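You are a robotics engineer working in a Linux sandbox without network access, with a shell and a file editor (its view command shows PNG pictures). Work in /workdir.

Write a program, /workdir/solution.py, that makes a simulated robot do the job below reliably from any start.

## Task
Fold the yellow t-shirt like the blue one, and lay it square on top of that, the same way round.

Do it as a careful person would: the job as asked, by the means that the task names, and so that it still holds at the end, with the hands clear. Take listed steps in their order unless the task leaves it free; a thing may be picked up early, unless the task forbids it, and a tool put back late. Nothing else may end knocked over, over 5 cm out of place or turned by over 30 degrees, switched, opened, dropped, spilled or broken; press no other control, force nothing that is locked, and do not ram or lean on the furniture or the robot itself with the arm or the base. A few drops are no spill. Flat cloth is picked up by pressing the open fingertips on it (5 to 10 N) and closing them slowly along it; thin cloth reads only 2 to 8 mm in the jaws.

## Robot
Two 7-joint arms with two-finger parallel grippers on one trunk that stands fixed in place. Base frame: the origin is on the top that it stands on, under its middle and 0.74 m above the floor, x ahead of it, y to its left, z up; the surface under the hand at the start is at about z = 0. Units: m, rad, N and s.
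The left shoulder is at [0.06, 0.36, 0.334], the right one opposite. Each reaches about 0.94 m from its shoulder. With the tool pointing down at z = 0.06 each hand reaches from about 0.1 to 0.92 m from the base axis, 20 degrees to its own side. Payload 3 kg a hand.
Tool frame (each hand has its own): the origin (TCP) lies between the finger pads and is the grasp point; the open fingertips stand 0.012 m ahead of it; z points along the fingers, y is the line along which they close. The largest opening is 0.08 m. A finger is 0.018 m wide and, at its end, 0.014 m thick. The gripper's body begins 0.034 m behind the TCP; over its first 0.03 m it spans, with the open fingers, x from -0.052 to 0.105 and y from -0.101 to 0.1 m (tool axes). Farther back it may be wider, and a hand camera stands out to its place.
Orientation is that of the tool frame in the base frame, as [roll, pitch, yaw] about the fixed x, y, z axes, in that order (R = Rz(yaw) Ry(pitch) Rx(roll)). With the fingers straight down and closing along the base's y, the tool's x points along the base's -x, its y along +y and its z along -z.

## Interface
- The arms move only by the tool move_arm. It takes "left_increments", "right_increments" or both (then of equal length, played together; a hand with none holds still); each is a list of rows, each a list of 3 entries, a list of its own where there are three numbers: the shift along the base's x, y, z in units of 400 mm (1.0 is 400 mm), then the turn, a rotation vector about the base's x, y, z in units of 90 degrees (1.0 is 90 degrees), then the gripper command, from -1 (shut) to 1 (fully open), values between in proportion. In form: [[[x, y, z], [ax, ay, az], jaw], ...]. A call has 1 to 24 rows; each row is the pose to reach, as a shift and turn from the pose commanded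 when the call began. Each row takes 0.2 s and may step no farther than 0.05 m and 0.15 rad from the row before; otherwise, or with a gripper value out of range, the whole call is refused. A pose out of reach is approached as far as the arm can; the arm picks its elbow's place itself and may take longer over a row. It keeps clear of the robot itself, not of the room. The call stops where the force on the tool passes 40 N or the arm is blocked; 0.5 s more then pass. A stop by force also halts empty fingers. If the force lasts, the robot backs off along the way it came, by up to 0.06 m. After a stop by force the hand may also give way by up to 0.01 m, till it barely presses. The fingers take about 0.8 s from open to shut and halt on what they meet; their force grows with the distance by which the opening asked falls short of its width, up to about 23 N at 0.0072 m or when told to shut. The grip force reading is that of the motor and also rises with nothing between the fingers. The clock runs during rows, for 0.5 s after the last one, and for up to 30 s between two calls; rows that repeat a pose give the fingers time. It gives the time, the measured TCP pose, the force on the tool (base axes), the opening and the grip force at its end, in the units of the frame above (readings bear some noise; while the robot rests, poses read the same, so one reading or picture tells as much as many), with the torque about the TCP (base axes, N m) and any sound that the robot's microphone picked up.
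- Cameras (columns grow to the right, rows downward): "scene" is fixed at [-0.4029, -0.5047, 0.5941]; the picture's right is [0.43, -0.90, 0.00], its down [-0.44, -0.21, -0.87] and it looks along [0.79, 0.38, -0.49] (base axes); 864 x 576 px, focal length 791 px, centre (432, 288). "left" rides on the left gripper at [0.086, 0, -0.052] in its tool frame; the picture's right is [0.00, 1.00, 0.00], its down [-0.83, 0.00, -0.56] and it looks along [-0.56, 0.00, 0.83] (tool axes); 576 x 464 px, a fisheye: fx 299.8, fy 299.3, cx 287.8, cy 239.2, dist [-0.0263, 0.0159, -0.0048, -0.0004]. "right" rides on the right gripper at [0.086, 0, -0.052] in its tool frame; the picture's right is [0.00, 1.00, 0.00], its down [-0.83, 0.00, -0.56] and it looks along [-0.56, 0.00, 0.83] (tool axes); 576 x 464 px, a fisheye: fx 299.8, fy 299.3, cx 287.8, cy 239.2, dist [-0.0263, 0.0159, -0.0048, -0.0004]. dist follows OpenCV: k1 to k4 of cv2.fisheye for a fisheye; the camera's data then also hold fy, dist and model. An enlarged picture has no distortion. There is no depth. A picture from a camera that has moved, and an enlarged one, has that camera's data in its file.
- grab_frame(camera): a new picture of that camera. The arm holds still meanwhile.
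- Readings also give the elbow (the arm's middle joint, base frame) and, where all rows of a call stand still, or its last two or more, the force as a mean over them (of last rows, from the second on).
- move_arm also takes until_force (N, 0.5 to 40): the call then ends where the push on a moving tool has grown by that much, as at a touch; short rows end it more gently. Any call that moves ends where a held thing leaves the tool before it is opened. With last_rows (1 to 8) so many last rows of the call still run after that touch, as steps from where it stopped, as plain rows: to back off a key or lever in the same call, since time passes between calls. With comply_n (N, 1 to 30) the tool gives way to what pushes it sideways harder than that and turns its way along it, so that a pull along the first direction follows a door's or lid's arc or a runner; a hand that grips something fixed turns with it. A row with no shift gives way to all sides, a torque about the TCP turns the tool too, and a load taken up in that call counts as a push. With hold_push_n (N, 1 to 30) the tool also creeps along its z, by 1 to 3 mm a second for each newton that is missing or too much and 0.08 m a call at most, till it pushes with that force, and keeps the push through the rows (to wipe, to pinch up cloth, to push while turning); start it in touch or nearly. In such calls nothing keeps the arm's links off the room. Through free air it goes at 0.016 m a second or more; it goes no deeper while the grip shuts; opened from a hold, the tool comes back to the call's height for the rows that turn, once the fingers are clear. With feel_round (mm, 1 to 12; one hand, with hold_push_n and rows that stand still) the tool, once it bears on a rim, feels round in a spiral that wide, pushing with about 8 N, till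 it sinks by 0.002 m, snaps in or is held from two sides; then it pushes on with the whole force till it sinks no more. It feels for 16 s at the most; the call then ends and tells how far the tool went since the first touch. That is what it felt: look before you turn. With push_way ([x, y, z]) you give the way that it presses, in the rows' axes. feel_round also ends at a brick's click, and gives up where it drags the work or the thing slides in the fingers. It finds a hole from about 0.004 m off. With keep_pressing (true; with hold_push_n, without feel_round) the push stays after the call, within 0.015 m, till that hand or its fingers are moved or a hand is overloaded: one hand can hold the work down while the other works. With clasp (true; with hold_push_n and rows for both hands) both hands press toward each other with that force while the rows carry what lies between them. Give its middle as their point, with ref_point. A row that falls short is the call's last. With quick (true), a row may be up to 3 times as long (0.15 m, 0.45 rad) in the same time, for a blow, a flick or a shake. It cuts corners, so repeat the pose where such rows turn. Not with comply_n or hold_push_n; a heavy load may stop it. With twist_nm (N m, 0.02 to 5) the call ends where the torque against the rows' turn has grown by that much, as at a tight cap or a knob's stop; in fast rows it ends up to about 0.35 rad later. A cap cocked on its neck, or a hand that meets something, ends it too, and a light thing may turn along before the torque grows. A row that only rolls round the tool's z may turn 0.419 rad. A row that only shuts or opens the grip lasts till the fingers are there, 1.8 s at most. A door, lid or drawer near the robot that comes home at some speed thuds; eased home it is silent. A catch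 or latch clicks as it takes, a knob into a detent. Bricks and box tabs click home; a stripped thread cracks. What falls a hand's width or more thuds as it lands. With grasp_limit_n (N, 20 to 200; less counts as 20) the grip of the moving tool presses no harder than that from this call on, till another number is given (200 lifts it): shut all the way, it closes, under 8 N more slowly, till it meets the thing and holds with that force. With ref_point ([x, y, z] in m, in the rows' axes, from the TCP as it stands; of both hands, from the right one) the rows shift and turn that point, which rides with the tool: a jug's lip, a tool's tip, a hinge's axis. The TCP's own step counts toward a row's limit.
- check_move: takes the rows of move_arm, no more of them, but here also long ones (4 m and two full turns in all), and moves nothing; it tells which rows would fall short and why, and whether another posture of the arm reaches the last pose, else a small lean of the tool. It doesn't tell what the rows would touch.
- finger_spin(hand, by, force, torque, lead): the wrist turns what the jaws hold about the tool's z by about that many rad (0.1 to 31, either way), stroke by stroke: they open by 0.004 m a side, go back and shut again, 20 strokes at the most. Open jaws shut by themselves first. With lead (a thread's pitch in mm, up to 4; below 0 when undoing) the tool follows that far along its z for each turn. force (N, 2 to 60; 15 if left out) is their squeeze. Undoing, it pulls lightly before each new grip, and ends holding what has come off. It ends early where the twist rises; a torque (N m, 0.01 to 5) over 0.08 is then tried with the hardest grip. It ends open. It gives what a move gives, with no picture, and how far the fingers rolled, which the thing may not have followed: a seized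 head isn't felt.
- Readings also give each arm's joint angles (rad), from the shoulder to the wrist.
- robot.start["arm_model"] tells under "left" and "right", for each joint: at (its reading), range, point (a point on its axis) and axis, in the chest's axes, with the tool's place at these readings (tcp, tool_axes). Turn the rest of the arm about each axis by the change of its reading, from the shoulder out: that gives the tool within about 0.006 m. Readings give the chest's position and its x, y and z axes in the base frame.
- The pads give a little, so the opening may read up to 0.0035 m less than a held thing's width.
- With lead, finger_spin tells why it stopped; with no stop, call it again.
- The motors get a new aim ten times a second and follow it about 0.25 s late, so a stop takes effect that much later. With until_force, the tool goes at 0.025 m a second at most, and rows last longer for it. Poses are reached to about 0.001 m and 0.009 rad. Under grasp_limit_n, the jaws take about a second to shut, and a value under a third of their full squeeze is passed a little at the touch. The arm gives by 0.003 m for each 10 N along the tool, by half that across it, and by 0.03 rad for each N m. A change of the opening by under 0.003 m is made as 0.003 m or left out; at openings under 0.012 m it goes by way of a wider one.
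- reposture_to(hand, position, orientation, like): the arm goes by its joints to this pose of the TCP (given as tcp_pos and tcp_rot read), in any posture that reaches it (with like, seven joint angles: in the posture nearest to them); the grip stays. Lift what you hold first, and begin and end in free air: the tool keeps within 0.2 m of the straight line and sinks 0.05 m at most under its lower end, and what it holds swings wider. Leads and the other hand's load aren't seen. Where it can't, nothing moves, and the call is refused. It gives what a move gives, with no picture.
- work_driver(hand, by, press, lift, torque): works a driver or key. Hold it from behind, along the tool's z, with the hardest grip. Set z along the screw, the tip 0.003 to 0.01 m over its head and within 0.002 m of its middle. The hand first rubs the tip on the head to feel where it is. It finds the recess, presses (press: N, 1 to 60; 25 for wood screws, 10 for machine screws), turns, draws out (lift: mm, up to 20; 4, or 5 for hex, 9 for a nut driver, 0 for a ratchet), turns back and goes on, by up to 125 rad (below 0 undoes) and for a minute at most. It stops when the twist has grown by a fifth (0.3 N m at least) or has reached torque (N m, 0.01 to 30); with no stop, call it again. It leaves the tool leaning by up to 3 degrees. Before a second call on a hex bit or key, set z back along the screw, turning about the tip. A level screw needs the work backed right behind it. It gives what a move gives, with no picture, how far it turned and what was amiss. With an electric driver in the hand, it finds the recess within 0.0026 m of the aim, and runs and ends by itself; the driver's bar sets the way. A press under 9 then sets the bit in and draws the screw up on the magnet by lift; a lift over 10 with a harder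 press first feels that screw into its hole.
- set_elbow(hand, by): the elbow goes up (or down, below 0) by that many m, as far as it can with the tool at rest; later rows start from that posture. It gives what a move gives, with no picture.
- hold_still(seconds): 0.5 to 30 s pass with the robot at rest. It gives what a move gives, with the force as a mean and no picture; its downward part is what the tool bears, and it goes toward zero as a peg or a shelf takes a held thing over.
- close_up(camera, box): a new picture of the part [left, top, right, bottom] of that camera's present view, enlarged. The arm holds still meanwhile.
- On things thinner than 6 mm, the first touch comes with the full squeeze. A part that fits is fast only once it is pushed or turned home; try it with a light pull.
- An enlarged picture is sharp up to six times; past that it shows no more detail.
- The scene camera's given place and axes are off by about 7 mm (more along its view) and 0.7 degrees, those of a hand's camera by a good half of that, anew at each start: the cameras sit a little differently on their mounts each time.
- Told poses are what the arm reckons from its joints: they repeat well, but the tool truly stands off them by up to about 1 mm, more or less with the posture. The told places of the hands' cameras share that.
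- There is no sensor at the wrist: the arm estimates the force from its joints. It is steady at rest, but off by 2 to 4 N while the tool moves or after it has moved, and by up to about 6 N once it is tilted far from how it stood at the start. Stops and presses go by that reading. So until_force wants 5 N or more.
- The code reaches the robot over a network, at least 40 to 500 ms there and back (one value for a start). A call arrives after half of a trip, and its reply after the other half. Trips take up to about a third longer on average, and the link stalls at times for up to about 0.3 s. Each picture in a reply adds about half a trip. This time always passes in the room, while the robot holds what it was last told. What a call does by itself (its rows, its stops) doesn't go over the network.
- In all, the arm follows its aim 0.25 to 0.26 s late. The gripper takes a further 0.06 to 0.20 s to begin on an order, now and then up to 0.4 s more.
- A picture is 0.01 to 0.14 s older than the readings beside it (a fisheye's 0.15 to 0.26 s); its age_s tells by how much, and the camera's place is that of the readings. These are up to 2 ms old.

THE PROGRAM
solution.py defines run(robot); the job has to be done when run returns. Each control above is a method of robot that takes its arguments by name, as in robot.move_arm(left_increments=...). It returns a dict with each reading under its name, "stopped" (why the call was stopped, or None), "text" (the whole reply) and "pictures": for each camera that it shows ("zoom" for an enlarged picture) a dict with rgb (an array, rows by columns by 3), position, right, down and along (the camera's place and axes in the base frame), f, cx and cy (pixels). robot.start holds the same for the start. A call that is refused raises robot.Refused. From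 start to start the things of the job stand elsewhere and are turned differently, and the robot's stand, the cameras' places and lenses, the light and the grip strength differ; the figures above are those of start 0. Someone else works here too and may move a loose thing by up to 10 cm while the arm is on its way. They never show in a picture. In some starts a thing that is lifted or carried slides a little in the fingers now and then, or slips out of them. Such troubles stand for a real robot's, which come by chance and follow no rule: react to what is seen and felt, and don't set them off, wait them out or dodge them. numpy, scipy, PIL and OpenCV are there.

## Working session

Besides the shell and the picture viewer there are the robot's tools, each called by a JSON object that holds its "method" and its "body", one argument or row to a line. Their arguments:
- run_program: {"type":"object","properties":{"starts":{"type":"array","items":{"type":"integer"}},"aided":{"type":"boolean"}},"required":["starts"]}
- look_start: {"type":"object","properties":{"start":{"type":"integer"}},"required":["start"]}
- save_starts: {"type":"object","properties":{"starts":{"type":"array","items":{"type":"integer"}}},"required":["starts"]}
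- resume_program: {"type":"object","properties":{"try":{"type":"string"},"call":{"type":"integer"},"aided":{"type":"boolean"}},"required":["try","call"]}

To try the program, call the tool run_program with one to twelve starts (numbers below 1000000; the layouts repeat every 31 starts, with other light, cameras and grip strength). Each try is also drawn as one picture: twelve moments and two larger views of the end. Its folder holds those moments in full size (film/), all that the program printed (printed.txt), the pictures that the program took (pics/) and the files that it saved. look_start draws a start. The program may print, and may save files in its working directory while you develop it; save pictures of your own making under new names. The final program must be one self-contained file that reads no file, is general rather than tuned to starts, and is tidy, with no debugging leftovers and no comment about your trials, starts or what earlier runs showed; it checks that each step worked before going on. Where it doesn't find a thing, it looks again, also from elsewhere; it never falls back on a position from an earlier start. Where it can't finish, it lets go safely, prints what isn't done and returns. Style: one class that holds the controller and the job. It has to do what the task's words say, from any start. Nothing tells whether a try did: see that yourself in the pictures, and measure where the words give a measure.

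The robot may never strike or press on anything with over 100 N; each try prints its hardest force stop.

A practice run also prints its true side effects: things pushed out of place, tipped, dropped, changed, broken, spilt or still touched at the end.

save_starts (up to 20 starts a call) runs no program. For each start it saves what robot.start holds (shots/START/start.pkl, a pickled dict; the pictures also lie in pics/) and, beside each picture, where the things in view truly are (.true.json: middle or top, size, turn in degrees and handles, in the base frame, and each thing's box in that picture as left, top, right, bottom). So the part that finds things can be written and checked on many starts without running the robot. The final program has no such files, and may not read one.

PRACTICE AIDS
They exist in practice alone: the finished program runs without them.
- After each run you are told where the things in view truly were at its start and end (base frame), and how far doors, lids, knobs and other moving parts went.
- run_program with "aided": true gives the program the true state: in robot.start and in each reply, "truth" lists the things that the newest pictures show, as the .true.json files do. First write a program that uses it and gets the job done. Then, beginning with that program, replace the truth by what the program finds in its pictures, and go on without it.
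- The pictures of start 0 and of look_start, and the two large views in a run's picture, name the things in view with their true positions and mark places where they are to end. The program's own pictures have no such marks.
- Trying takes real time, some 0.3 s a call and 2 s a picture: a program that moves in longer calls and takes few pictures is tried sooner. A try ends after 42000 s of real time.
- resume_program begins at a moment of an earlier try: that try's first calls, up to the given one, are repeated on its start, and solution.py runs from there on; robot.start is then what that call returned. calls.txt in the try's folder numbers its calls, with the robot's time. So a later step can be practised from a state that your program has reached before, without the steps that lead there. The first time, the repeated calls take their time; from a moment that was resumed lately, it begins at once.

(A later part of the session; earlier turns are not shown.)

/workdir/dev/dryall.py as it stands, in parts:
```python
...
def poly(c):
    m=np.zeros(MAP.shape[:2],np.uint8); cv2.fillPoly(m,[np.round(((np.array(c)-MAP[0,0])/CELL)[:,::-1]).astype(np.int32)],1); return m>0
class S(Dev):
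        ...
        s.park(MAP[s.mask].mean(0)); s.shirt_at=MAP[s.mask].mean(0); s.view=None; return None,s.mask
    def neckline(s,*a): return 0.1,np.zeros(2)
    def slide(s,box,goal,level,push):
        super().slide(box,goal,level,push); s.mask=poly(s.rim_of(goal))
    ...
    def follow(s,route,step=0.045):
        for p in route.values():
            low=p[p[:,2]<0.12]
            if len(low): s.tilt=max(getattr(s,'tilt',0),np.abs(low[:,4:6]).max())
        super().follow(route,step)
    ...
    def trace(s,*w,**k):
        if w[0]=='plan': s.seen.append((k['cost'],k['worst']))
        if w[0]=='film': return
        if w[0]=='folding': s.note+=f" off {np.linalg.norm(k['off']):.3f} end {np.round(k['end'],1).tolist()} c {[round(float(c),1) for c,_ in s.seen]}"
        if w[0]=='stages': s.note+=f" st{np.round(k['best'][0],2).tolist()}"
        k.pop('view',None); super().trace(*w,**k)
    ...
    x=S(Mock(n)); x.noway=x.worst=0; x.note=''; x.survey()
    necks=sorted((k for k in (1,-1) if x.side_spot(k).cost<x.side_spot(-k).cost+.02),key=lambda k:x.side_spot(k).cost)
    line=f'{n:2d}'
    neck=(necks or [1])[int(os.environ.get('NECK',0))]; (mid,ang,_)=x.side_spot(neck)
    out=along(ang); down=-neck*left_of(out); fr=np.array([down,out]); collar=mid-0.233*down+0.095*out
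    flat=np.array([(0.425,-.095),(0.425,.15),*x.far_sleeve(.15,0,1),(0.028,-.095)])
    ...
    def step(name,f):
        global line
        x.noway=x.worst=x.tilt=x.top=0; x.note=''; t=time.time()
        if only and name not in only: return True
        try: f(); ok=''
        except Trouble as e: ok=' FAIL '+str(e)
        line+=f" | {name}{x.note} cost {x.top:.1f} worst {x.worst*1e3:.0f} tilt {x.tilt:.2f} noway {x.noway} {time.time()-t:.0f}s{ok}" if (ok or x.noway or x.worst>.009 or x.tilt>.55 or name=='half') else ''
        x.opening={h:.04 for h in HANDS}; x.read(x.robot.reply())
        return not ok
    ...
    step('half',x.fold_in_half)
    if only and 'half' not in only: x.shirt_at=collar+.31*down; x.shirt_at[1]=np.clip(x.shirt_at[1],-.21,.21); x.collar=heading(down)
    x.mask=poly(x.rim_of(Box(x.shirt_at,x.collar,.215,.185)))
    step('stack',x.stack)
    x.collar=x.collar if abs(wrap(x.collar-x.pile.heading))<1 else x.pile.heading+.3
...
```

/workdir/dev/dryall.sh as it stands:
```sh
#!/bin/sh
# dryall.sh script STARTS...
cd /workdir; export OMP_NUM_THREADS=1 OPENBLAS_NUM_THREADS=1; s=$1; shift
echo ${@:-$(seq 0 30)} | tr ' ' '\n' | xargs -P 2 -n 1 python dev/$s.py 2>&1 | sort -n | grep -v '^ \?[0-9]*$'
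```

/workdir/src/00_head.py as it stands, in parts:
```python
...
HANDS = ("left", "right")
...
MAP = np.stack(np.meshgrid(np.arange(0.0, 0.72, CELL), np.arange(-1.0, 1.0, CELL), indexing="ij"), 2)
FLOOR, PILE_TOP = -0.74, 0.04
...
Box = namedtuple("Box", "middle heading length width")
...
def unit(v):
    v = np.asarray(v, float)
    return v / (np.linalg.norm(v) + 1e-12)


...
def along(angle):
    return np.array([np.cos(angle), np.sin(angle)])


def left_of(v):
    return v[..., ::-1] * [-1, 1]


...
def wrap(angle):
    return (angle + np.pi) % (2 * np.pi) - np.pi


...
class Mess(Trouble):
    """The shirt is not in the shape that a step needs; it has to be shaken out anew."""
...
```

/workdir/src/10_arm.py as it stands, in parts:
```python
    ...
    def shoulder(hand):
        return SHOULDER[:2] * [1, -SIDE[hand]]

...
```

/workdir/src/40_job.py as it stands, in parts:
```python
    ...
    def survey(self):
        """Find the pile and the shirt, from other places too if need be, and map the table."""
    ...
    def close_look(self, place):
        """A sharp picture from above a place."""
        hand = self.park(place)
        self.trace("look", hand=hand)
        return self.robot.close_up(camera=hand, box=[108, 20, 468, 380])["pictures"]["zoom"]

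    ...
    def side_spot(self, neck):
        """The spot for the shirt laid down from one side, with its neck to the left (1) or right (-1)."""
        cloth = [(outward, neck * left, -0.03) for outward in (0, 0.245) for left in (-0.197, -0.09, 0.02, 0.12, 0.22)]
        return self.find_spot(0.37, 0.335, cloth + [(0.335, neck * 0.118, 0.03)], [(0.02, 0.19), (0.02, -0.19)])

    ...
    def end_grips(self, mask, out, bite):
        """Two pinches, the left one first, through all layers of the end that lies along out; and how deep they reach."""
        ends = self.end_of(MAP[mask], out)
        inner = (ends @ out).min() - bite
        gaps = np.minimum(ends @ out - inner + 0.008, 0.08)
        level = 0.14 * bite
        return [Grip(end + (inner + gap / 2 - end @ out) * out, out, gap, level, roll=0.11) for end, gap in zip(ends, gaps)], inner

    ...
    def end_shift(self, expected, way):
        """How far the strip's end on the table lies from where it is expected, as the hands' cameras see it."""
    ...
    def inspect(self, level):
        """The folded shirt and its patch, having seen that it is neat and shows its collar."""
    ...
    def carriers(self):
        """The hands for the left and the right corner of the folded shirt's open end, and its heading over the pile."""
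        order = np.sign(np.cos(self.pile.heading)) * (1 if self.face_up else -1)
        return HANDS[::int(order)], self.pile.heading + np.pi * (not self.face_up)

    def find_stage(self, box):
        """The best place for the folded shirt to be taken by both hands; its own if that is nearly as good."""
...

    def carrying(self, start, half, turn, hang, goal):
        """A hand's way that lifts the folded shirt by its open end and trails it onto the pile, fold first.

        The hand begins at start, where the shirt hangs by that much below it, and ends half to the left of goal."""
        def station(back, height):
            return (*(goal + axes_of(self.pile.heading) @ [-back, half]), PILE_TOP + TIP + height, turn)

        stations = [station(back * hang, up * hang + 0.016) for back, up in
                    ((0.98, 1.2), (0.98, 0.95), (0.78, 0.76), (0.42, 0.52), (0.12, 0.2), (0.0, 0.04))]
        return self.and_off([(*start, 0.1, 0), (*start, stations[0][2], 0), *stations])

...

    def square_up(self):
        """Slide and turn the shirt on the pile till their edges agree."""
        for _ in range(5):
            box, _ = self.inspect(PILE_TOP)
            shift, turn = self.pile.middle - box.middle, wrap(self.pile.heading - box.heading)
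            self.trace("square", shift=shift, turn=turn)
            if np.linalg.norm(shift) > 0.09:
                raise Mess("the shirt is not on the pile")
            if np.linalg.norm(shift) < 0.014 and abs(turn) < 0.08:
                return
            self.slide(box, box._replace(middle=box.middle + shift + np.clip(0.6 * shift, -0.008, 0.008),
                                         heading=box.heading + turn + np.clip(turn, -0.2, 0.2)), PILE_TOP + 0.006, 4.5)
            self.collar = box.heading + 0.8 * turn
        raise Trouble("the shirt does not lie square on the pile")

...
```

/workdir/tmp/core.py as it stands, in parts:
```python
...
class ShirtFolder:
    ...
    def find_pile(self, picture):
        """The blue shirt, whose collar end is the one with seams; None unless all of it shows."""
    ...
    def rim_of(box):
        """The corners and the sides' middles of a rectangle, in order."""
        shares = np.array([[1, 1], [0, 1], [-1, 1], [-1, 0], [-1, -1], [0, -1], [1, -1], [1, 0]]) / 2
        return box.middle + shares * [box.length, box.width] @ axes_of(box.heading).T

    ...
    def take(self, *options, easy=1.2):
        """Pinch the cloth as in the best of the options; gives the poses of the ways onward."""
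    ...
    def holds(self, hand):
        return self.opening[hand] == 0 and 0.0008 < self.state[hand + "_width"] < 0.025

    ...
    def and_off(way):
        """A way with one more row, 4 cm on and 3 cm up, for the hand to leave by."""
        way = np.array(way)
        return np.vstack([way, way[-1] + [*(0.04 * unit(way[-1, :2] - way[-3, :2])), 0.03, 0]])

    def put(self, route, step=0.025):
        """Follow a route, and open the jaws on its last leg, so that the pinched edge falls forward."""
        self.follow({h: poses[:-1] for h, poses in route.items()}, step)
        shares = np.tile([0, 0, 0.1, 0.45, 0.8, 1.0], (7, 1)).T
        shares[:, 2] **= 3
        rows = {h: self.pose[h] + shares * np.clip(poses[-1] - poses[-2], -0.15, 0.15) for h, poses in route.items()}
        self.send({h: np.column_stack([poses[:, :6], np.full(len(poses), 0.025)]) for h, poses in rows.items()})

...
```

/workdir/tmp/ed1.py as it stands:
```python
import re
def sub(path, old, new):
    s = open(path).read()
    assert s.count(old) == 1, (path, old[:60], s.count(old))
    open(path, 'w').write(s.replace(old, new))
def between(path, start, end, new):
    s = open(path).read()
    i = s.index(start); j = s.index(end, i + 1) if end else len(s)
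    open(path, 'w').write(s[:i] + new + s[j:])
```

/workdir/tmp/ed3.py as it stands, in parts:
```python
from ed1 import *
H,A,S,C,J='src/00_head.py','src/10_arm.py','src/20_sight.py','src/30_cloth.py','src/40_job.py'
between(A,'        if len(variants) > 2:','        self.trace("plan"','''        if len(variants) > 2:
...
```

```bash
cd /workdir && cat > tmp/e24b.py <<'EOF'
from ed1 import sub, between
J = 'src/40_job.py'
between(J, "    def carrying(", "    def square_up(", '''    def carrying(self, start, goal, angles, half, hang):
        """A hand's way that lifts the folded shirt by its open end and trails it onto the pile, fold first.

        That end goes from start to goal and turns from one of the angles to the other; the hand is half to its left."""
        stations = [(*(goal - back * hang * along(self.pile.heading)), PILE_TOP + 0.028 + up * hang, 1.0) for back, up in
                    ((0.98, 1.2), (0.98, 0.95), (0.78, 0.76), (0.42, 0.52), (0.12, 0.2), (0.0, 0.04))]
        x, y, z, _ = stations[0]
        way = np.array([(*start, 0.1, 0), (*start, z, 0), (max(0.36, (start[0] + x) / 2), (start[1] + y) / 2, z + 0.01, 0.6),
                        *stations])
        way[:, 3] *= wrap(angles[1] - angles[0])
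        way[:, :2] += half * along(angles[0] + np.pi / 2 + way[:, 3]).T
        return self.and_off(way)

    def stack(self):
        """Lift the folded shirt by its open end, with both hands, and lay it on the pile with its collar up."""
        self.survey()
        self.pile = self.find_pile(self.close_look(self.pile.middle)) or self.pile
        box, mask = self.inspect(0.0)
        for _ in range(2):
            stage = self.find_stage(box)
            if np.allclose(np.hstack(stage), np.hstack(box)):
                break
            self.slide(box, stage, 0.006, 7.0)
            self.collar = stage.heading
            box, mask = self.inspect(0.0)
        out, (hands, last) = along(box.heading), self.carriers()
        pair, inner = self.end_grips(mask, out, 0.042)
        fold, tips = np.percentile(MAP[mask] @ out, [0.5, 99.9])
        start = box.middle + (inner - box.middle @ out) * out
        goal = self.pile.middle + (0.003 + inner - (fold + tips) / 2) * along(self.pile.heading)
        grips, back = dict(zip(hands, pair)), unit(self.shoulder(HANDS[int(goal[1] > 0)]) - goal)
        ways = [{h: self.carrying(start, goal + short * back, (box.heading, last), (grip.place - start) @ left_of(out), inner - fold)
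                 for h, grip in grips.items()} for short in (0.0, 0.015, 0.035, 0.06)]
        self.trace("carry", length=tips - fold, hang=inner - fold, turn=wrap(last - box.heading), gaps=np.array([g.gap for g in pair]), points=[g.place for g in pair])
        route = self.take(*((grips, way) for way in ways), easy=6.0)
        self.trace("folding", off=np.mean([route[h][-2, :2] - ways[0][h][-2, :2] for h in HANDS], 0), pile=np.hstack(self.pile), end=np.array([route[h][-2, 3:6] for h in HANDS]).ravel())
        self.follow({h: poses[:4] for h, poses in route.items()}, 0.03)
        self.trace("film")
        if not all(self.holds(h) for h in HANDS):
            raise Mess("the folded shirt slipped from the fingers")
        self.follow({h: poses[4:7] for h, poses in route.items()}, 0.02)
        self.trace("film")
        self.put({h: poses[7:] for h, poses in route.items()}, 0.02)
        self.shirt_at, self.collar, self.face_up = self.pile.middle, self.pile.heading, True

''')
D='dev/dryall.py'
between(D, "    necks=sorted(", "    out=along(ang)", '''    neck=int(os.environ.get('NECK',1)); (mid,ang)=x.side_spot(neck); line=f'{n:2d} spot {mid.round(2)} {ang:.2f}'
''')
between(D, "    if only and 'half' not in only", "    step('stack'", '''    x.mask=poly(x.rim_of(Box(x.shirt_at,x.collar,.215,.185))); line+=f' up={x.face_up} at {x.shirt_at.round(2)}'
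''')
sub(D, "    def neckline(s,*a)", "    def end_shift(s,*a): return np.zeros(2)\n    def neckline(s,*a)")
sub(D, "or name=='half')", "or name in ('half','stack'))")
sub(D, "st{np.round(k['best'][0],2)", "st{np.round(k['best'],2)")
EOF
PYTHONPATH=tmp python tmp/e24b.py && dev/build.sh dev/e12.py && time ONLY=half,stack NECK=1 dev/dryall.sh dryall
```

```text
 0 spot [ 0.26 -0.27] 0.05 | half 0.0 7.3 cost 7.3 worst 5 tilt 0.68 noway 0 2s up=True at [ 0.35 -0.18] | stack 0.1 0.0 0.0 st[0.03, 0.36, -0.16, -0.12, 1.4] 0.1 0.1 st[0.0, 0.36, -0.16, -0.11, 0.0] 17.0 off 0.060 end [-4.6, 0.5, 0.3, 1.8, -0.1, 0.1] c [106.9, 69.3, 39.1, 17.0] cost 17.0 worst 6 tilt 0.56 noway 0 39s
 1 spot [ 0.23 -0.32] 0.10 | half 0.0 8.8 cost 8.8 worst 5 tilt 0.69 noway 0 21s up=True at [ 0.3  -0.11] | stack 0.1 0.0 0.0 st[0.06, 0.38, -0.13, -1.67, -0.2] 0.1 0.1 st[0.04, 0.38, -0.13, -1.67, 0.0] 3.9 off 0.000 end [-1.4, 0.4, -0.4, 1.7, -0.2, 0.0] c [3.9] cost 3.9 worst 2 tilt 0.55 noway 0 4s
 2 spot [ 0.21 -0.35] 0.10 | half 6.7 cost 6.7 worst 4 tilt 0.79 noway 0 2s up=True at [ 0.29 -0.18] | stack 0.1 0.0 0.0 st[0.06, 0.35, -0.0, -2.07, -0.6] 0.1 0.1 st[0.03, 0.35, 0.0, -2.07, 0.0] 5.2 off 0.000 end [-2.1, -0.6, -0.2, 1.0, 0.1, 0.3] c [5.2] cost 5.2 worst 4 tilt 0.63 noway 0 6s
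 3 spot [ 0.22 -0.33] 0.10 | half 0.0 6.5 cost 6.5 worst 4 tilt 0.68 noway 0 2s up=True at [ 0.3  -0.18] | stack 0.1 0.0 0.0 st[0.06, 0.37, -0.14, -1.67, -0.2] 0.1 0.1 st[0.04, 0.37, -0.14, -1.67, 0.0] 2.5 off 0.000 end [-1.7, 0.1, -0.3, 1.5, -0.1, -0.0] c [2.5] cost 2.5 worst 2 tilt 0.62 noway 0 4s
 4 spot [ 0.22 -0.33] 0.10 | half 0.0 6.8 cost 6.8 worst 4 tilt 0.76 noway 0 2s up=True at [ 0.3  -0.18] | stack 0.1 0.0 0.0 st[0.05, 0.36, -0.04, -1.87, -0.4] 0.1 0.1 st[0.03, 0.36, -0.04, -1.87, 0.0] 8.7 off 0.000 end [-1.1, 0.5, -0.5, 1.9, -0.3, -0.1] c [8.7] cost 8.7 worst 7 tilt 0.58 noway 0 6s
 5 spot [ 0.21 -0.35] 0.10 | half 6.9 cost 6.9 worst 4 tilt 0.82 noway 0 8s up=True at [ 0.28 -0.15] | stack 0.1 0.0 0.0 st[0.05, 0.36, -0.03, -1.87, -0.4] 0.1 0.1 st[0.03, 0.36, -0.03, -1.87, 0.0] 9.6 off 0.000 end [-1.8, -0.3, -0.6, -1.7, 0.4, -0.1] c [9.6] cost 9.6 worst 7 tilt 0.62 noway 0 5s
 6 spot [0.26 0.3 ] -0.00 | half 7.7 cost 7.7 worst 4 tilt 0.75 noway 0 2s up=False at [0.36 0.2 ] | stack 10.4 cost 10.4 worst 15 tilt 0.83 noway 0 3s FAIL a hand fell short of its way
 7 spot [ 0.21 -0.35] 0.10 | half 6.6 cost 6.6 worst 4 tilt 0.72 noway 0 2s up=True at [ 0.29 -0.18] | stack 0.1 0.0 0.0 st[0.05, 0.36, -0.04, -1.87, -0.4] 0.1 0.1 st[0.03, 0.36, -0.04, -1.87, 0.0] 3.6 off 0.000 end [-1.5, 0.3, -0.5, 1.7, -0.3, -0.0] c [3.6] cost 3.6 worst 4 tilt 0.61 noway 0 4s
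 8 spot [ 0.22 -0.33] 0.10 | half 0.0 6.2 cost 6.2 worst 3 tilt 0.70 noway 0 2s up=True at [ 0.3  -0.18] | stack 0.1 0.0 0.0 st[0.06, 0.37, -0.14, -1.67, -0.2] 0.1 0.1 st[0.04, 0.37, -0.14, -1.67, 0.0] 9.5 off 0.000 end [-1.5, 0.1, -0.5, -1.2, 0.7, -0.0] c [9.5] cost 9.5 worst 7 tilt 0.67 noway 0 5s
 9 spot [ 0.21 -0.35] 0.10 | half 7.6 cost 7.6 worst 6 tilt 0.85 noway 0 17s up=True at [ 0.28 -0.11] | stack 0.1 0.0 0.0 st[0.04, 0.34, 0.01, -2.07, -0.6] 0.1 0.0 st[0.02, 0.34, 0.01, -2.07, 0.0] 6.6 off 0.000 end [-1.4, -0.2, -0.5, -1.4, 0.4, 0.0] c [6.6] cost 6.6 worst 3 tilt 0.52 noway 0 5s
10 spot [ 0.26 -0.06] -0.00 | half 0.0 6.4 cost 6.4 worst 4 tilt 0.59 noway 0 6s up=True at [ 0.36 -0.15] | stack 0.5 0.0 0.0 st[0.03, 0.37, -0.15, -0.17, 1.4] 0.1 0.1 st[0.0, 0.37, -0.15, -0.17, 0.0] 0.0 cost 0.5 worst 1 tilt 0.86 noway 2 84s FAIL no clear way for the arms
11 spot [ 0.26 -0.06] -0.00 | half 0.0 7.2 cost 7.2 worst 4 tilt 0.84 noway 0 4s up=True at [ 0.36 -0.15] | stack 0.4 0.0 0.0 st[0.03, 0.39, -0.13, -0.37, 1.2] 0.1 0.1 st[0.0, 0.39, -0.13, -0.36, 0.0] 4.4 off 0.000 end [-2.1, -0.3, 0.3, 1.0, 0.0, 0.1] c [4.4] cost 4.4 worst 4 tilt 0.78 noway 0 4s
12 spot [ 0.26 -0.08] 0.05 | half 0.0 8.2 cost 8.2 worst 7 tilt 0.80 noway 0 21s up=True at [ 0.36 -0.15] | stack 0.1 0.0 0.0 st[0.03, 0.36, -0.13, -0.11, 1.4] 0.1 0.1 st[0.01, 0.36, -0.13, -0.11, 0.0] 7.3 off 0.000 end [-1.0, -0.5, -0.4, 2.2, -0.3, -0.0] c [7.3] cost 7.3 worst 3 tilt 0.55 noway 0 6s
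13 spot [0.24 0.26] -0.20 | half 0.0 7.4 cost 7.4 worst 3 tilt 0.86 noway 0 5s up=False at [0.32 0.2 ] | stack 0.1 0.0 0.0 st[0.03, 0.43, -0.0, 2.97, 1.6] 0.1 0.1 st[0.0, 0.43, -0.0, 2.97, 0.0] 6.3 off 0.000 end [-1.8, -0.3, 0.1, 1.4, -0.2, 0.2] c [6.3] cost 6.3 worst 5 tilt 0.52 noway 0 4s
14 spot [0.26 0.3 ] -0.00 | half 5.0 cost 5.0 worst 2 tilt 0.66 noway 0 5s up=False at [0.36 0.2 ] | stack 0.1 0.0 0.0 st[0.03, 0.45, 0.02, -3.11, 1.6] 0.1 0.0 st[0.0, 0.44, 0.02, -3.11, 0.0] 4.9 off 0.000 end [-1.4, -0.1, -0.1, 1.7, 0.0, 0.1] c [4.9] cost 4.9 worst 8 tilt 0.47 noway 0 3s
15 spot [ 0.22 -0.33] 0.10 | half 0.0 6.3 cost 6.3 worst 4 tilt 0.70 noway 0 2s up=True at [ 0.3  -0.18] | stack 0.1 0.0 0.0 st[0.06, 0.37, -0.08, -1.87, -0.4] 0.1 0.1 st[0.04, 0.37, -0.08, -1.87, 0.0] 3.1 off 0.000 end [-2.0, -0.2, -0.5, 1.2, -0.0, -0.0] c [3.1] cost 3.1 worst 2 tilt 0.54 noway 0 4s
16 spot [ 0.22 -0.33] 0.10 | half 0.0 8.4 cost 8.4 worst 3 tilt 0.83 noway 0 22s up=True at [ 0.3  -0.15] | stack 0.1 0.0 st[0.04, 0.33, 0.03, -2.07, -0.6] 0.1 0.1 st[0.02, 0.33, 0.03, -2.07, 0.0] 7.3 off 0.000 end [-1.6, -0.3, -0.5, 1.6, -0.2, -0.0] c [7.3] cost 7.3 worst 10 tilt 0.69 noway 0 10s
17 spot [ 0.22 -0.33] 0.10 | half 0.0 6.4 cost 6.4 worst 4 tilt 0.73 noway 0 2s up=True at [ 0.3  -0.18] | stack 0.1 0.0 0.0 st[0.04, 0.34, 0.04, -2.07, -0.6] 0.1 0.0 st[0.02, 0.34, 0.04, -2.07, 0.0] 11.2 off 0.000 end [-1.5, -0.3, -0.6, -1.2, 0.5, -0.2] c [11.2] cost 11.2 worst 7 tilt 0.64 noway 0 5s
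18 spot [ 0.22 -0.33] 0.10 | half 0.0 6.3 cost 6.3 worst 4 tilt 0.69 noway 0 2s up=True at [ 0.3  -0.18] | stack 0.1 0.0 0.0 st[0.05, 0.37, -0.04, -1.87, -0.4] 0.1 0.1 st[0.03, 0.37, -0.04, -1.87, 0.0] 3.9 off 0.000 end [-1.5, 0.1, -0.5, 1.7, -0.2, 0.0] c [3.9] cost 3.9 worst 3 tilt 0.55 noway 0 5s
19 spot [0.21 0.36] -0.00 | half 0.0 7.0 cost 7.0 worst 6 tilt 0.68 noway 0 12s up=False at [0.31 0.2 ] | stack 0.3 0.0 0.0 st[0.03, 0.46, 0.02, -3.1, 1.6] 0.1 0.1 st[0.0, 0.46, 0.02, -3.1, 0.0] 5.7 off 0.000 end [-1.1, -0.2, -0.1, 2.0, -0.0, 0.2] c [5.7] cost 5.7 worst 4 tilt 0.63 noway 0 5s
20 spot [0.26 0.08] -0.05 | half 0.0 7.7 cost 7.7 worst 5 tilt 0.66 noway 0 2s up=False at [0.36 0.19] | stack 0.9 0.0 0.0 st[0.03, 0.46, 0.03, 3.12, 1.6] 0.1 0.0 st[0.0, 0.46, 0.03, 3.12, 0.0] 15.2 off 0.000 end [-1.3, -0.2, -0.4, 1.9, -0.2, 0.1] c [15.2] cost 15.2 worst 11 tilt 1.25 noway 0 14s FAIL a hand fell short of its way
21 spot [ 0.22 -0.33] 0.10 | half 0.0 6.4 cost 6.4 worst 4 tilt 0.68 noway 0 3s up=True at [ 0.3  -0.18] | stack 0.1 0.0 0.0 st[0.06, 0.36, -0.1, -1.67, -0.2] 0.1 0.1 st[0.04, 0.36, -0.1, -1.67, 0.0] 13.4 off 0.000 end [-1.2, 0.4, -0.8, -1.4, 0.8, -0.0] c [13.4] cost 13.4 worst 4 tilt 0.89 noway 0 6s
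22 spot [ 0.21 -0.35] 0.10 | half 6.4 cost 6.4 worst 4 tilt 0.62 noway 0 3s up=True at [ 0.29 -0.18] | stack 0.3 0.0 0.0 st[0.05, 0.36, -0.04, -1.87, -0.4] 0.1 0.1 st[0.03, 0.36, -0.04, -1.87, 0.0] 16.7 off 0.000 end [-1.8, 0.0, -0.6, 1.4, -0.2, -0.1] c [16.7] cost 16.7 worst 14 tilt 0.80 noway 0 13s
23 spot [ 0.22 -0.33] 0.10 | half 0.0 6.2 cost 6.2 worst 4 tilt 0.62 noway 0 3s up=True at [ 0.3  -0.18] | stack 0.2 0.0 0.0 st[0.07, 0.37, -0.12, -1.67, -0.2] 0.1 0.1 st[0.05, 0.37, -0.12, -1.67, 0.0] 10.0 off 0.000 end [-2.2, -0.2, -0.6, 1.1, -0.3, 0.0] c [10.0] cost 10.0 worst 9 tilt 0.62 noway 0 7s
24 spot [ 0.22 -0.33] 0.10 | half 0.0 6.7 cost 6.7 worst 4 tilt 0.79 noway 0 3s up=True at [ 0.3  -0.18] | stack 0.1 0.0 0.0 st[0.05, 0.37, -0.1, -1.67, -0.2] 0.1 0.1 st[0.03, 0.37, -0.1, -1.67, 0.0] 7.6 off 0.000 end [-1.0, 0.5, -0.3, 2.2, -0.6, 0.1] c [7.6] cost 7.6 worst 5 tilt 0.63 noway 0 7s
25 spot [ 0.18 -0.37] 0.10 | half 7.0 cost 7.0 worst 4 tilt 0.67 noway 0 25s up=True at [ 0.25 -0.11] | stack 0.1 0.0 0.0 st[0.08, 0.34, -0.11, -1.47, 0.0] 0.1 0.1 st[0.06, 0.34, -0.11, -1.47, 0.0] 17.5 off 0.000 end [-1.7, -0.3, -0.8, -1.3, 0.2, -0.3] c [17.5] cost 17.5 worst 4 tilt 0.79 noway 0 8s
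26 spot [0.26 0.08] -0.05 | half 0.0 7.5 cost 7.5 worst 4 tilt 0.63 noway 0 2s up=False at [0.36 0.19] | stack 0.7 0.0 st[0.03, 0.46, 0.03, 3.12, 1.6] 0.1 0.0 st[0.0, 0.46, 0.03, 3.12, 0.0] 6.8 off 0.000 end [-1.3, -0.2, 0.0, 1.9, -0.3, 0.0] c [6.8] cost 6.8 worst 8 tilt 1.11 noway 0 8s
27 spot [ 0.22 -0.33] 0.10 | half 0.0 7.1 cost 7.1 worst 5 tilt 0.70 noway 0 2s up=True at [ 0.3  -0.18] | stack 0.1 0.0 0.0 st[0.06, 0.36, -0.08, -1.67, -0.2] 0.1 0.1 st[0.04, 0.36, -0.08, -1.67, 0.0] 8.0 off 0.000 end [-1.4, 0.1, -0.7, 1.5, -0.6, 0.3] c [8.0] cost 8.0 worst 5 tilt 0.71 noway 0 8s
28 spot [ 0.26 -0.06] -0.00 | half 0.0 3.7 cost 3.7 worst 5 tilt 0.59 noway 0 4s up=True at [ 0.36 -0.15] | stack 0.3 0.0 0.0 st[0.03, 0.39, -0.13, -0.37, 1.2] 0.1 0.1 st[0.0, 0.39, -0.13, -0.36, 0.0] 16.5 off 0.000 end [-1.8, -0.6, 0.1, -1.8, 0.2, 0.0] c [16.5] cost 16.5 worst 13 tilt 0.80 noway 0 15s FAIL a hand fell short of its way
29 spot [ 0.22 -0.33] 0.10 | half 0.0 7.1 cost 7.1 worst 5 tilt 0.76 noway 0 3s up=True at [ 0.3  -0.18] | stack 0.1 0.0 0.0 st[0.07, 0.39, -0.18, -1.67, -0.2] 0.1 0.1 st[0.06, 0.39, -0.18, -1.67, 0.0] 3.6 off 0.000 end [-2.1, 0.0, -0.4, 1.1, -0.3, -0.1] c [3.6] cost 3.6 worst 3 tilt 0.56 noway 0 7s
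30 spot [ 0.22 -0.33] 0.10 | half 0.0 6.3 cost 6.3 worst 3 tilt 0.73 noway 0 2s up=True at [ 0.3  -0.18] | stack 0.1 0.0 0.0 st[0.04, 0.34, 0.02, -2.07, -0.6] 0.1 0.0 st[0.02, 0.34, 0.02, -2.07, 0.0] 7.8 off 0.000 end [-1.4, -0.2, -0.5, -1.2, 0.5, -0.2] c [7.8] cost 7.8 worst 4 tilt 0.54 noway 0 7s
real	4m27.029s
user	8m11.308s
sys	0m11.788s
```

```bash
cd /workdir && for n in 6 20 28; do echo == $n; tail -12 tmp/dry_start$n/log.txt | cut -c1-420; done
```

```text
== 6
   2.9     1   faults [(0, 'l.lag', 0.008), (1, 'r.table', 0.008), (2, 'r.mast', 0.034), (2, 'r.table', 0.02), (3, 'r.mast', 0.027), (3, 'r.table', 0.018), (6, 'r.table', 0.01), (7, 'r.table', 0.01), (8, 'r.mast', 0.014), (8, 'r.table', 0.043), (9, 'l.joint', 0.007), (9, 'r.mast', 0.013), (9, 'r.table', 0.032)] {'right': [[0.4, -0.11, 0.3, 2.64, 0.05, 0.35], [0.42, 0.3, 0.06, 3.09, -0.82, -0.25]], 'left': [[0.42, 0.1
   2.9     1   faults [(1, 'r.lag', 0.022), (1, 'r.table', 0.015), (2, 'r.lag', 0.03), (2, 'r.table', 0.022), (3, 'r.lag', 0.016), (3, 'r.table', 0.02), (5, 'r.lag', 0.011), (6, 'r.lag', 0.01), (6, 'r.table', 0.017), (7, 'r.table', 0.018), (8, 'l.self', 0.009), (8, 'r.table', 0.016), (9, 'l.joint', 0.019), (9, 'l.self', 0.01), (9, 'r.table', 0.036)] {'right': [[0.4, -0.11, 0.3, -0.02, 0.29, 0.15], [0.42, 0.3, 0.06, -
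   2.9     2 plan cost=7.685 worst=0.004
   9.8     2 press z=[19.801 19.516] push=[0 0]
  11.5     2 pinched l:[ 0.286  0.137  0.02   0.101 -0.344  0.11 ] F[0, 0, 0] w=0.004 q=[-1.3, -0.5, 2.4, 2.9, 0.0, -0.2, 1.2] r:[0.426 0.137 0.02  0.056 0.373 0.11 ] F[0, 0, 0] w=0.004 q=[0.9, 0.8, 0.0, 1.7, 0.5, 0.9, 0.5]
  19.6     3   faults [(0, 'l.self', 0.045), (1, 'l.joint', 0.016), (1, 'l.self', 0.04), (1, 'r.joint', 0.006), (1, 'r.lag', 0.016), (1, 'r.table', 0.019)] {'left': [[0.28, 0.3, 0.11, -0.0, 0.13, 0.67], [0.38, 0.34, 0.52, -0.02, 0.33, -0.04]], 'right': [[0.42, 0.3, 0.11, 0.01, 0.89, 0.24], [0.38, -0.34, 0.52, 0.36, 0.42, -0.02]]}
  19.6     3 plan cost=21.124 worst=0.018
  19.6     4   faults [(0, 'l.self', 0.045), (1, 'l.self', 0.039), (1, 'r.lag', 0.008)] {'left': [[0.28, 0.3, 0.11, -0.04, 0.18, 0.72], [0.38, 0.34, 0.52, -0.0, 0.35, -0.0]], 'right': [[0.42, 0.3, 0.11, 0.21, 0.83, 0.37], [0.38, -0.34, 0.52, 0.01, 0.35, -0.0]]}
  19.6     4 plan cost=10.429 worst=0.015
  19.6     5   faults [(0, 'l.self', 0.045), (0, 'r.lag', 0.018), (1, 'l.self', 0.041), (1, 'r.joint', 0.007), (1, 'r.lag', 0.032), (1, 'r.table', 0.023)] {'left': [[0.28, 0.3, 0.11, 0.1, 0.32, 0.55], [0.38, 0.34, 0.52, -0.1, 0.36, -0.04]], 'right': [[0.42, 0.3, 0.11, -0.23, 1.09, 0.14], [0.38, -0.34, 0.52, -0.08, 0.35, -0.04]]}
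  19.6     5 plan cost=39.278 worst=0.028
  23.5     5 short []
== 20
  47.7     5   faults [(1, 'l.lag', 0.009), (1, 'r.joint', 0.023), (1, 'r.table', 0.029), (2, 'l.foot', 0.009), (2, 'r.table', 0.045), (3, 'r.table', 0.008), (4, 'l.self', 0.009), (4, 'r.joint', 0.006), (5, 'l.self', 0.01), (6, 'r.lag', 0.023), (6, 'r.table', 0.131), (7, 'l.lag', 0.083), (7, 'l.wrist', 0.019), (7, 'l.wall', 0.096), (7, 'r.lag', 0.017), (7, 'r.table', 0.359), (8, 'l.lag', 0.026), (8, 'l.wall', 0.079),
  47.7     5   faults [(1, 'l.joint', 0.043), (1, 'l.lag', 0.019), (1, 'r.table', 0.07), (2, 'l.joint', 0.043), (2, 'l.lag', 0.006), (2, 'r.wrist', 0.027), (2, 'r.table', 0.119), (3, 'l.joint', 0.089), (3, 'r.wrist', 0.031), (3, 'r.table', 0.107), (4, 'l.joint', 0.073), (4, 'r.lag', 0.012), (4, 'r.wrist', 0.019), (4, 'r.table', 0.071), (5, 'l.joint', 0.044), (5, 'l.lag', 0.009), (5, 'r.lag', 0.017), (5, 'r.table', 0.
  47.7     8   faults [(1, 'l.lag', 0.01), (1, 'r.table', 0.015), (2, 'l.joint', 0.013), (2, 'r.table', 0.017), (3, 'l.joint', 0.009), (3, 'r.table', 0.013), (4, 'r.table', 0.008), (6, 'r.lag', 0.007), (7, 'l.joint', 0.007), (7, 'r.table', 0.011), (8, 'l.joint', 0.009), (8, 'r.table', 0.011), (9, 'r.table', 0.011), (10, 'l.joint', 0.012), (11, 'l.joint', 0.015), (11, 'r.table', 0.008), (12, 'r.table', 0.006)] {'right
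  47.7    10   faults [(5, 'l.lag', 0.011), (6, 'l.joint', 0.024), (6, 'r.lag', 0.022), (6, 'r.table', 0.013), (7, 'l.joint', 0.038), (7, 'r.lag', 0.031), (7, 'r.table', 0.021), (8, 'l.joint', 0.034), (8, 'r.lag', 0.03), (8, 'r.table', 0.01), (9, 'l.joint', 0.027), (9, 'r.lag', 0.006)] {'right': [[0.42, -0.19, 0.3, 1.33, 0.19, 0.01], [0.38, -0.53, 0.1, 1.88, -0.26, -0.01]], 'left': [[0.4, 0.07, 0.3, -1.38, 0.12, 0.12
  47.7    13   faults [(0, 'l.wrist', 0.02), (1, 'l.lag', 0.03), (1, 'r.table', 0.111), (2, 'l.self', 0.008), (2, 'r.wrist', 0.022), (2, 'r.table', 0.108), (3, 'l.joint', 0.007), (3, 'l.self', 0.009), (3, 'r.wrist', 0.019), (3, 'r.table', 0.071), (4, 'l.joint', 0.019), (4, 'r.table', 0.063), (6, 'l.lag', 0.008), (6, 'r.table', 0.014), (7, 'r.table', 0.011), (8, 'r.table', 0.009), (9, 'l.joint', 0.082), (9, 'l.lag', 0
  47.7    16   faults [(1, 'r.joint', 0.016), (2, 'r.table', 0.019), (4, 'r.joint', 0.011), (6, 'l.lag', 0.025), (6, 'r.table', 0.019), (7, 'l.joint', 0.341), (7, 'l.lag', 0.457), (7, 'l.wall', 0.065), (7, 'r.lag', 0.015), (7, 'r.table', 0.216), (8, 'l.joint', 0.116), (8, 'l.lag', 0.155), (8, 'l.wall', 0.011), (8, 'r.lag', 0.017), (8, 'r.table', 0.205), (9, 'r.lag', 0.014), (10, 'r.table', 0.021), (11, 'r.table', 0.0
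  47.7    16 plan cost=15.24 worst=0.011
  55.2    16 press z=[19.08 19.08] push=[0 0]
  56.3    16 press z=[17.337 17.605] push=[1.988 1.185]
  58.4    16 pinched l:[ 0.397  0.102  0.018 -1.335 -0.032  0.108] F[0, 0, np.float64(1.184933327068042)] w=0.004 q=[0.5, 0.4, 0.0, 2.6, -0.9, 0.1, 0.0] r:[ 0.394 -0.04   0.017  1.555  0.001 -0.109] F[0, 0, np.float64(1.9878202216398084)] w=0.004 q=[0.7, 0.5, -0.0, 2.5, -0.5, 0.1, -0.3]
  58.4    16 folding off=[0. 0.] pile=[ 0.254 -0.5    0.313  0.208  0.171] end=[-1.251 -0.194 -0.42   1.863 -0.235  0.071]
  69.5    16 short []
== 28
  57.6     7   faults [(11, 'l.joint', 0.046), (12, 'l.joint', 0.09), (12, 'l.lag', 0.019)] {'left': [[0.44, 0.12, 0.3, -1.58, 0.33, -0.05], [0.41, -0.49, 0.1, -1.68, -1.1, 0.43]], 'right': [[0.43, -0.18, 0.3, -1.63, 0.22, -0.08], [0.37, -0.63, 0.1, -1.8, 0.28, -0.0]]}
  57.6     7   faults [(0, 'l.wrist', 0.017), (1, 'l.joint', 0.02), (1, 'l.lag', 0.008), (1, 'l.wrist', 0.017), (1, 'r.joint', 0.009), (1, 'r.table', 0.025), (2, 'l.joint', 0.027), (2, 'l.wrist', 0.019), (2, 'r.table', 0.053), (3, 'l.joint', 0.025), (3, 'r.table', 0.027), (4, 'l.joint', 0.017), (4, 'r.table', 0.016), (5, 'r.table', 0.016), (6, 'l.joint', 0.012), (6, 'r.lag', 0.037), (6, 'r.table', 0.056), (7, 'l.join
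  57.6     8   faults [(0, 'l.lag', 0.008), (0, 'l.wrist', 0.013), (1, 'l.joint', 0.022), (1, 'l.wrist', 0.009), (1, 'r.table', 0.041), (2, 'l.joint', 0.023), (2, 'r.table', 0.134), (3, 'l.joint', 0.023), (3, 'l.wrist', 0.042), (3, 'l.self', 0.029), (3, 'r.table', 0.115), (4, 'l.joint', 0.035), (4, 'l.self', 0.006), (4, 'r.table', 0.053), (5, 'l.self', 0.014), (5, 'r.table', 0.039), (6, 'l.self', 0.007), (6, 'r.table
  57.6    10   faults [(11, 'l.joint', 0.063), (11, 'l.lag', 0.014), (12, 'l.joint', 0.063)] {'left': [[0.44, 0.12, 0.3, -1.58, 0.33, -0.05], [0.41, -0.49, 0.1, -1.71, -1.06, 0.38]], 'right': [[0.43, -0.18, 0.3, -1.67, 0.23, -0.1], [0.37, -0.63, 0.1, -1.84, 0.22, 0.02]]}
  57.6    13   faults [(11, 'l.joint', 0.054), (11, 'l.lag', 0.011), (12, 'l.joint', 0.061)] {'left': [[0.44, 0.12, 0.3, -1.5, 0.36, -0.13], [0.41, -0.49, 0.1, -1.82, -1.07, 0.42]], 'right': [[0.43, -0.18, 0.3, 1.2, 0.23, 0.25], [0.37, -0.63, 0.1, 1.37, -0.34, 0.06]]}
  57.6    16   faults [(0, 'l.wrist', 0.01), (0, 'r.table', 0.01), (1, 'r.joint', 0.014), (1, 'r.table', 0.008), (2, 'r.table', 0.032), (3, 'r.table', 0.009), (4, 'r.table', 0.007), (7, 'l.joint', 0.029), (7, 'r.table', 0.017), (8, 'l.joint', 0.034), (8, 'r.table', 0.016), (9, 'r.table', 0.008), (12, 'l.joint', 0.047)] {'left': [[0.44, 0.12, 0.3, -3.34, 0.43, -0.64], [0.41, -0.49, 0.1, -4.92, 0.83, -0.51]], 'right': 
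  57.6    19   faults [(0, 'l.wrist', 0.01), (1, 'l.wrist', 0.013), (1, 'r.table', 0.012), (2, 'l.joint', 0.006), (2, 'r.table', 0.085), (3, 'l.self', 0.008), (3, 'r.table', 0.09), (4, 'l.joint', 0.012), (4, 'r.table', 0.027), (5, 'l.joint', 0.008), (5, 'r.table', 0.013), (6, 'r.table', 0.017), (7, 'r.table', 0.073), (8, 'r.table', 0.069), (9, 'r.table', 0.057), (10, 'r.table', 0.01), (11, 'l.joint', 0.026), (12, 'l.
  57.6    19 plan cost=16.499 worst=0.013
  65.5    19 press z=[20.583 21.001] push=[0 0]
  67.6    19 pinched l:[ 0.477 -0.084  0.021 -1.917 -0.356 -0.11 ] F[0, 0, 0] w=0.004 q=[0.4, 0.7, 0.4, 2.0, 0.2, 0.5, -1.5] r:[ 0.426 -0.217  0.021 -1.945  0.406 -0.11 ] F[0, 0, 0] w=0.004 q=[0.1, 0.4, 0.3, 2.6, 1.5, 0.3, 0.8]
  67.6    19 folding off=[0. 0.] pile=[ 0.283 -0.539 -0.227  0.204  0.168] end=[-1.847 -0.559  0.111 -1.827  0.214  0.006]
  78.8    19 short []
```

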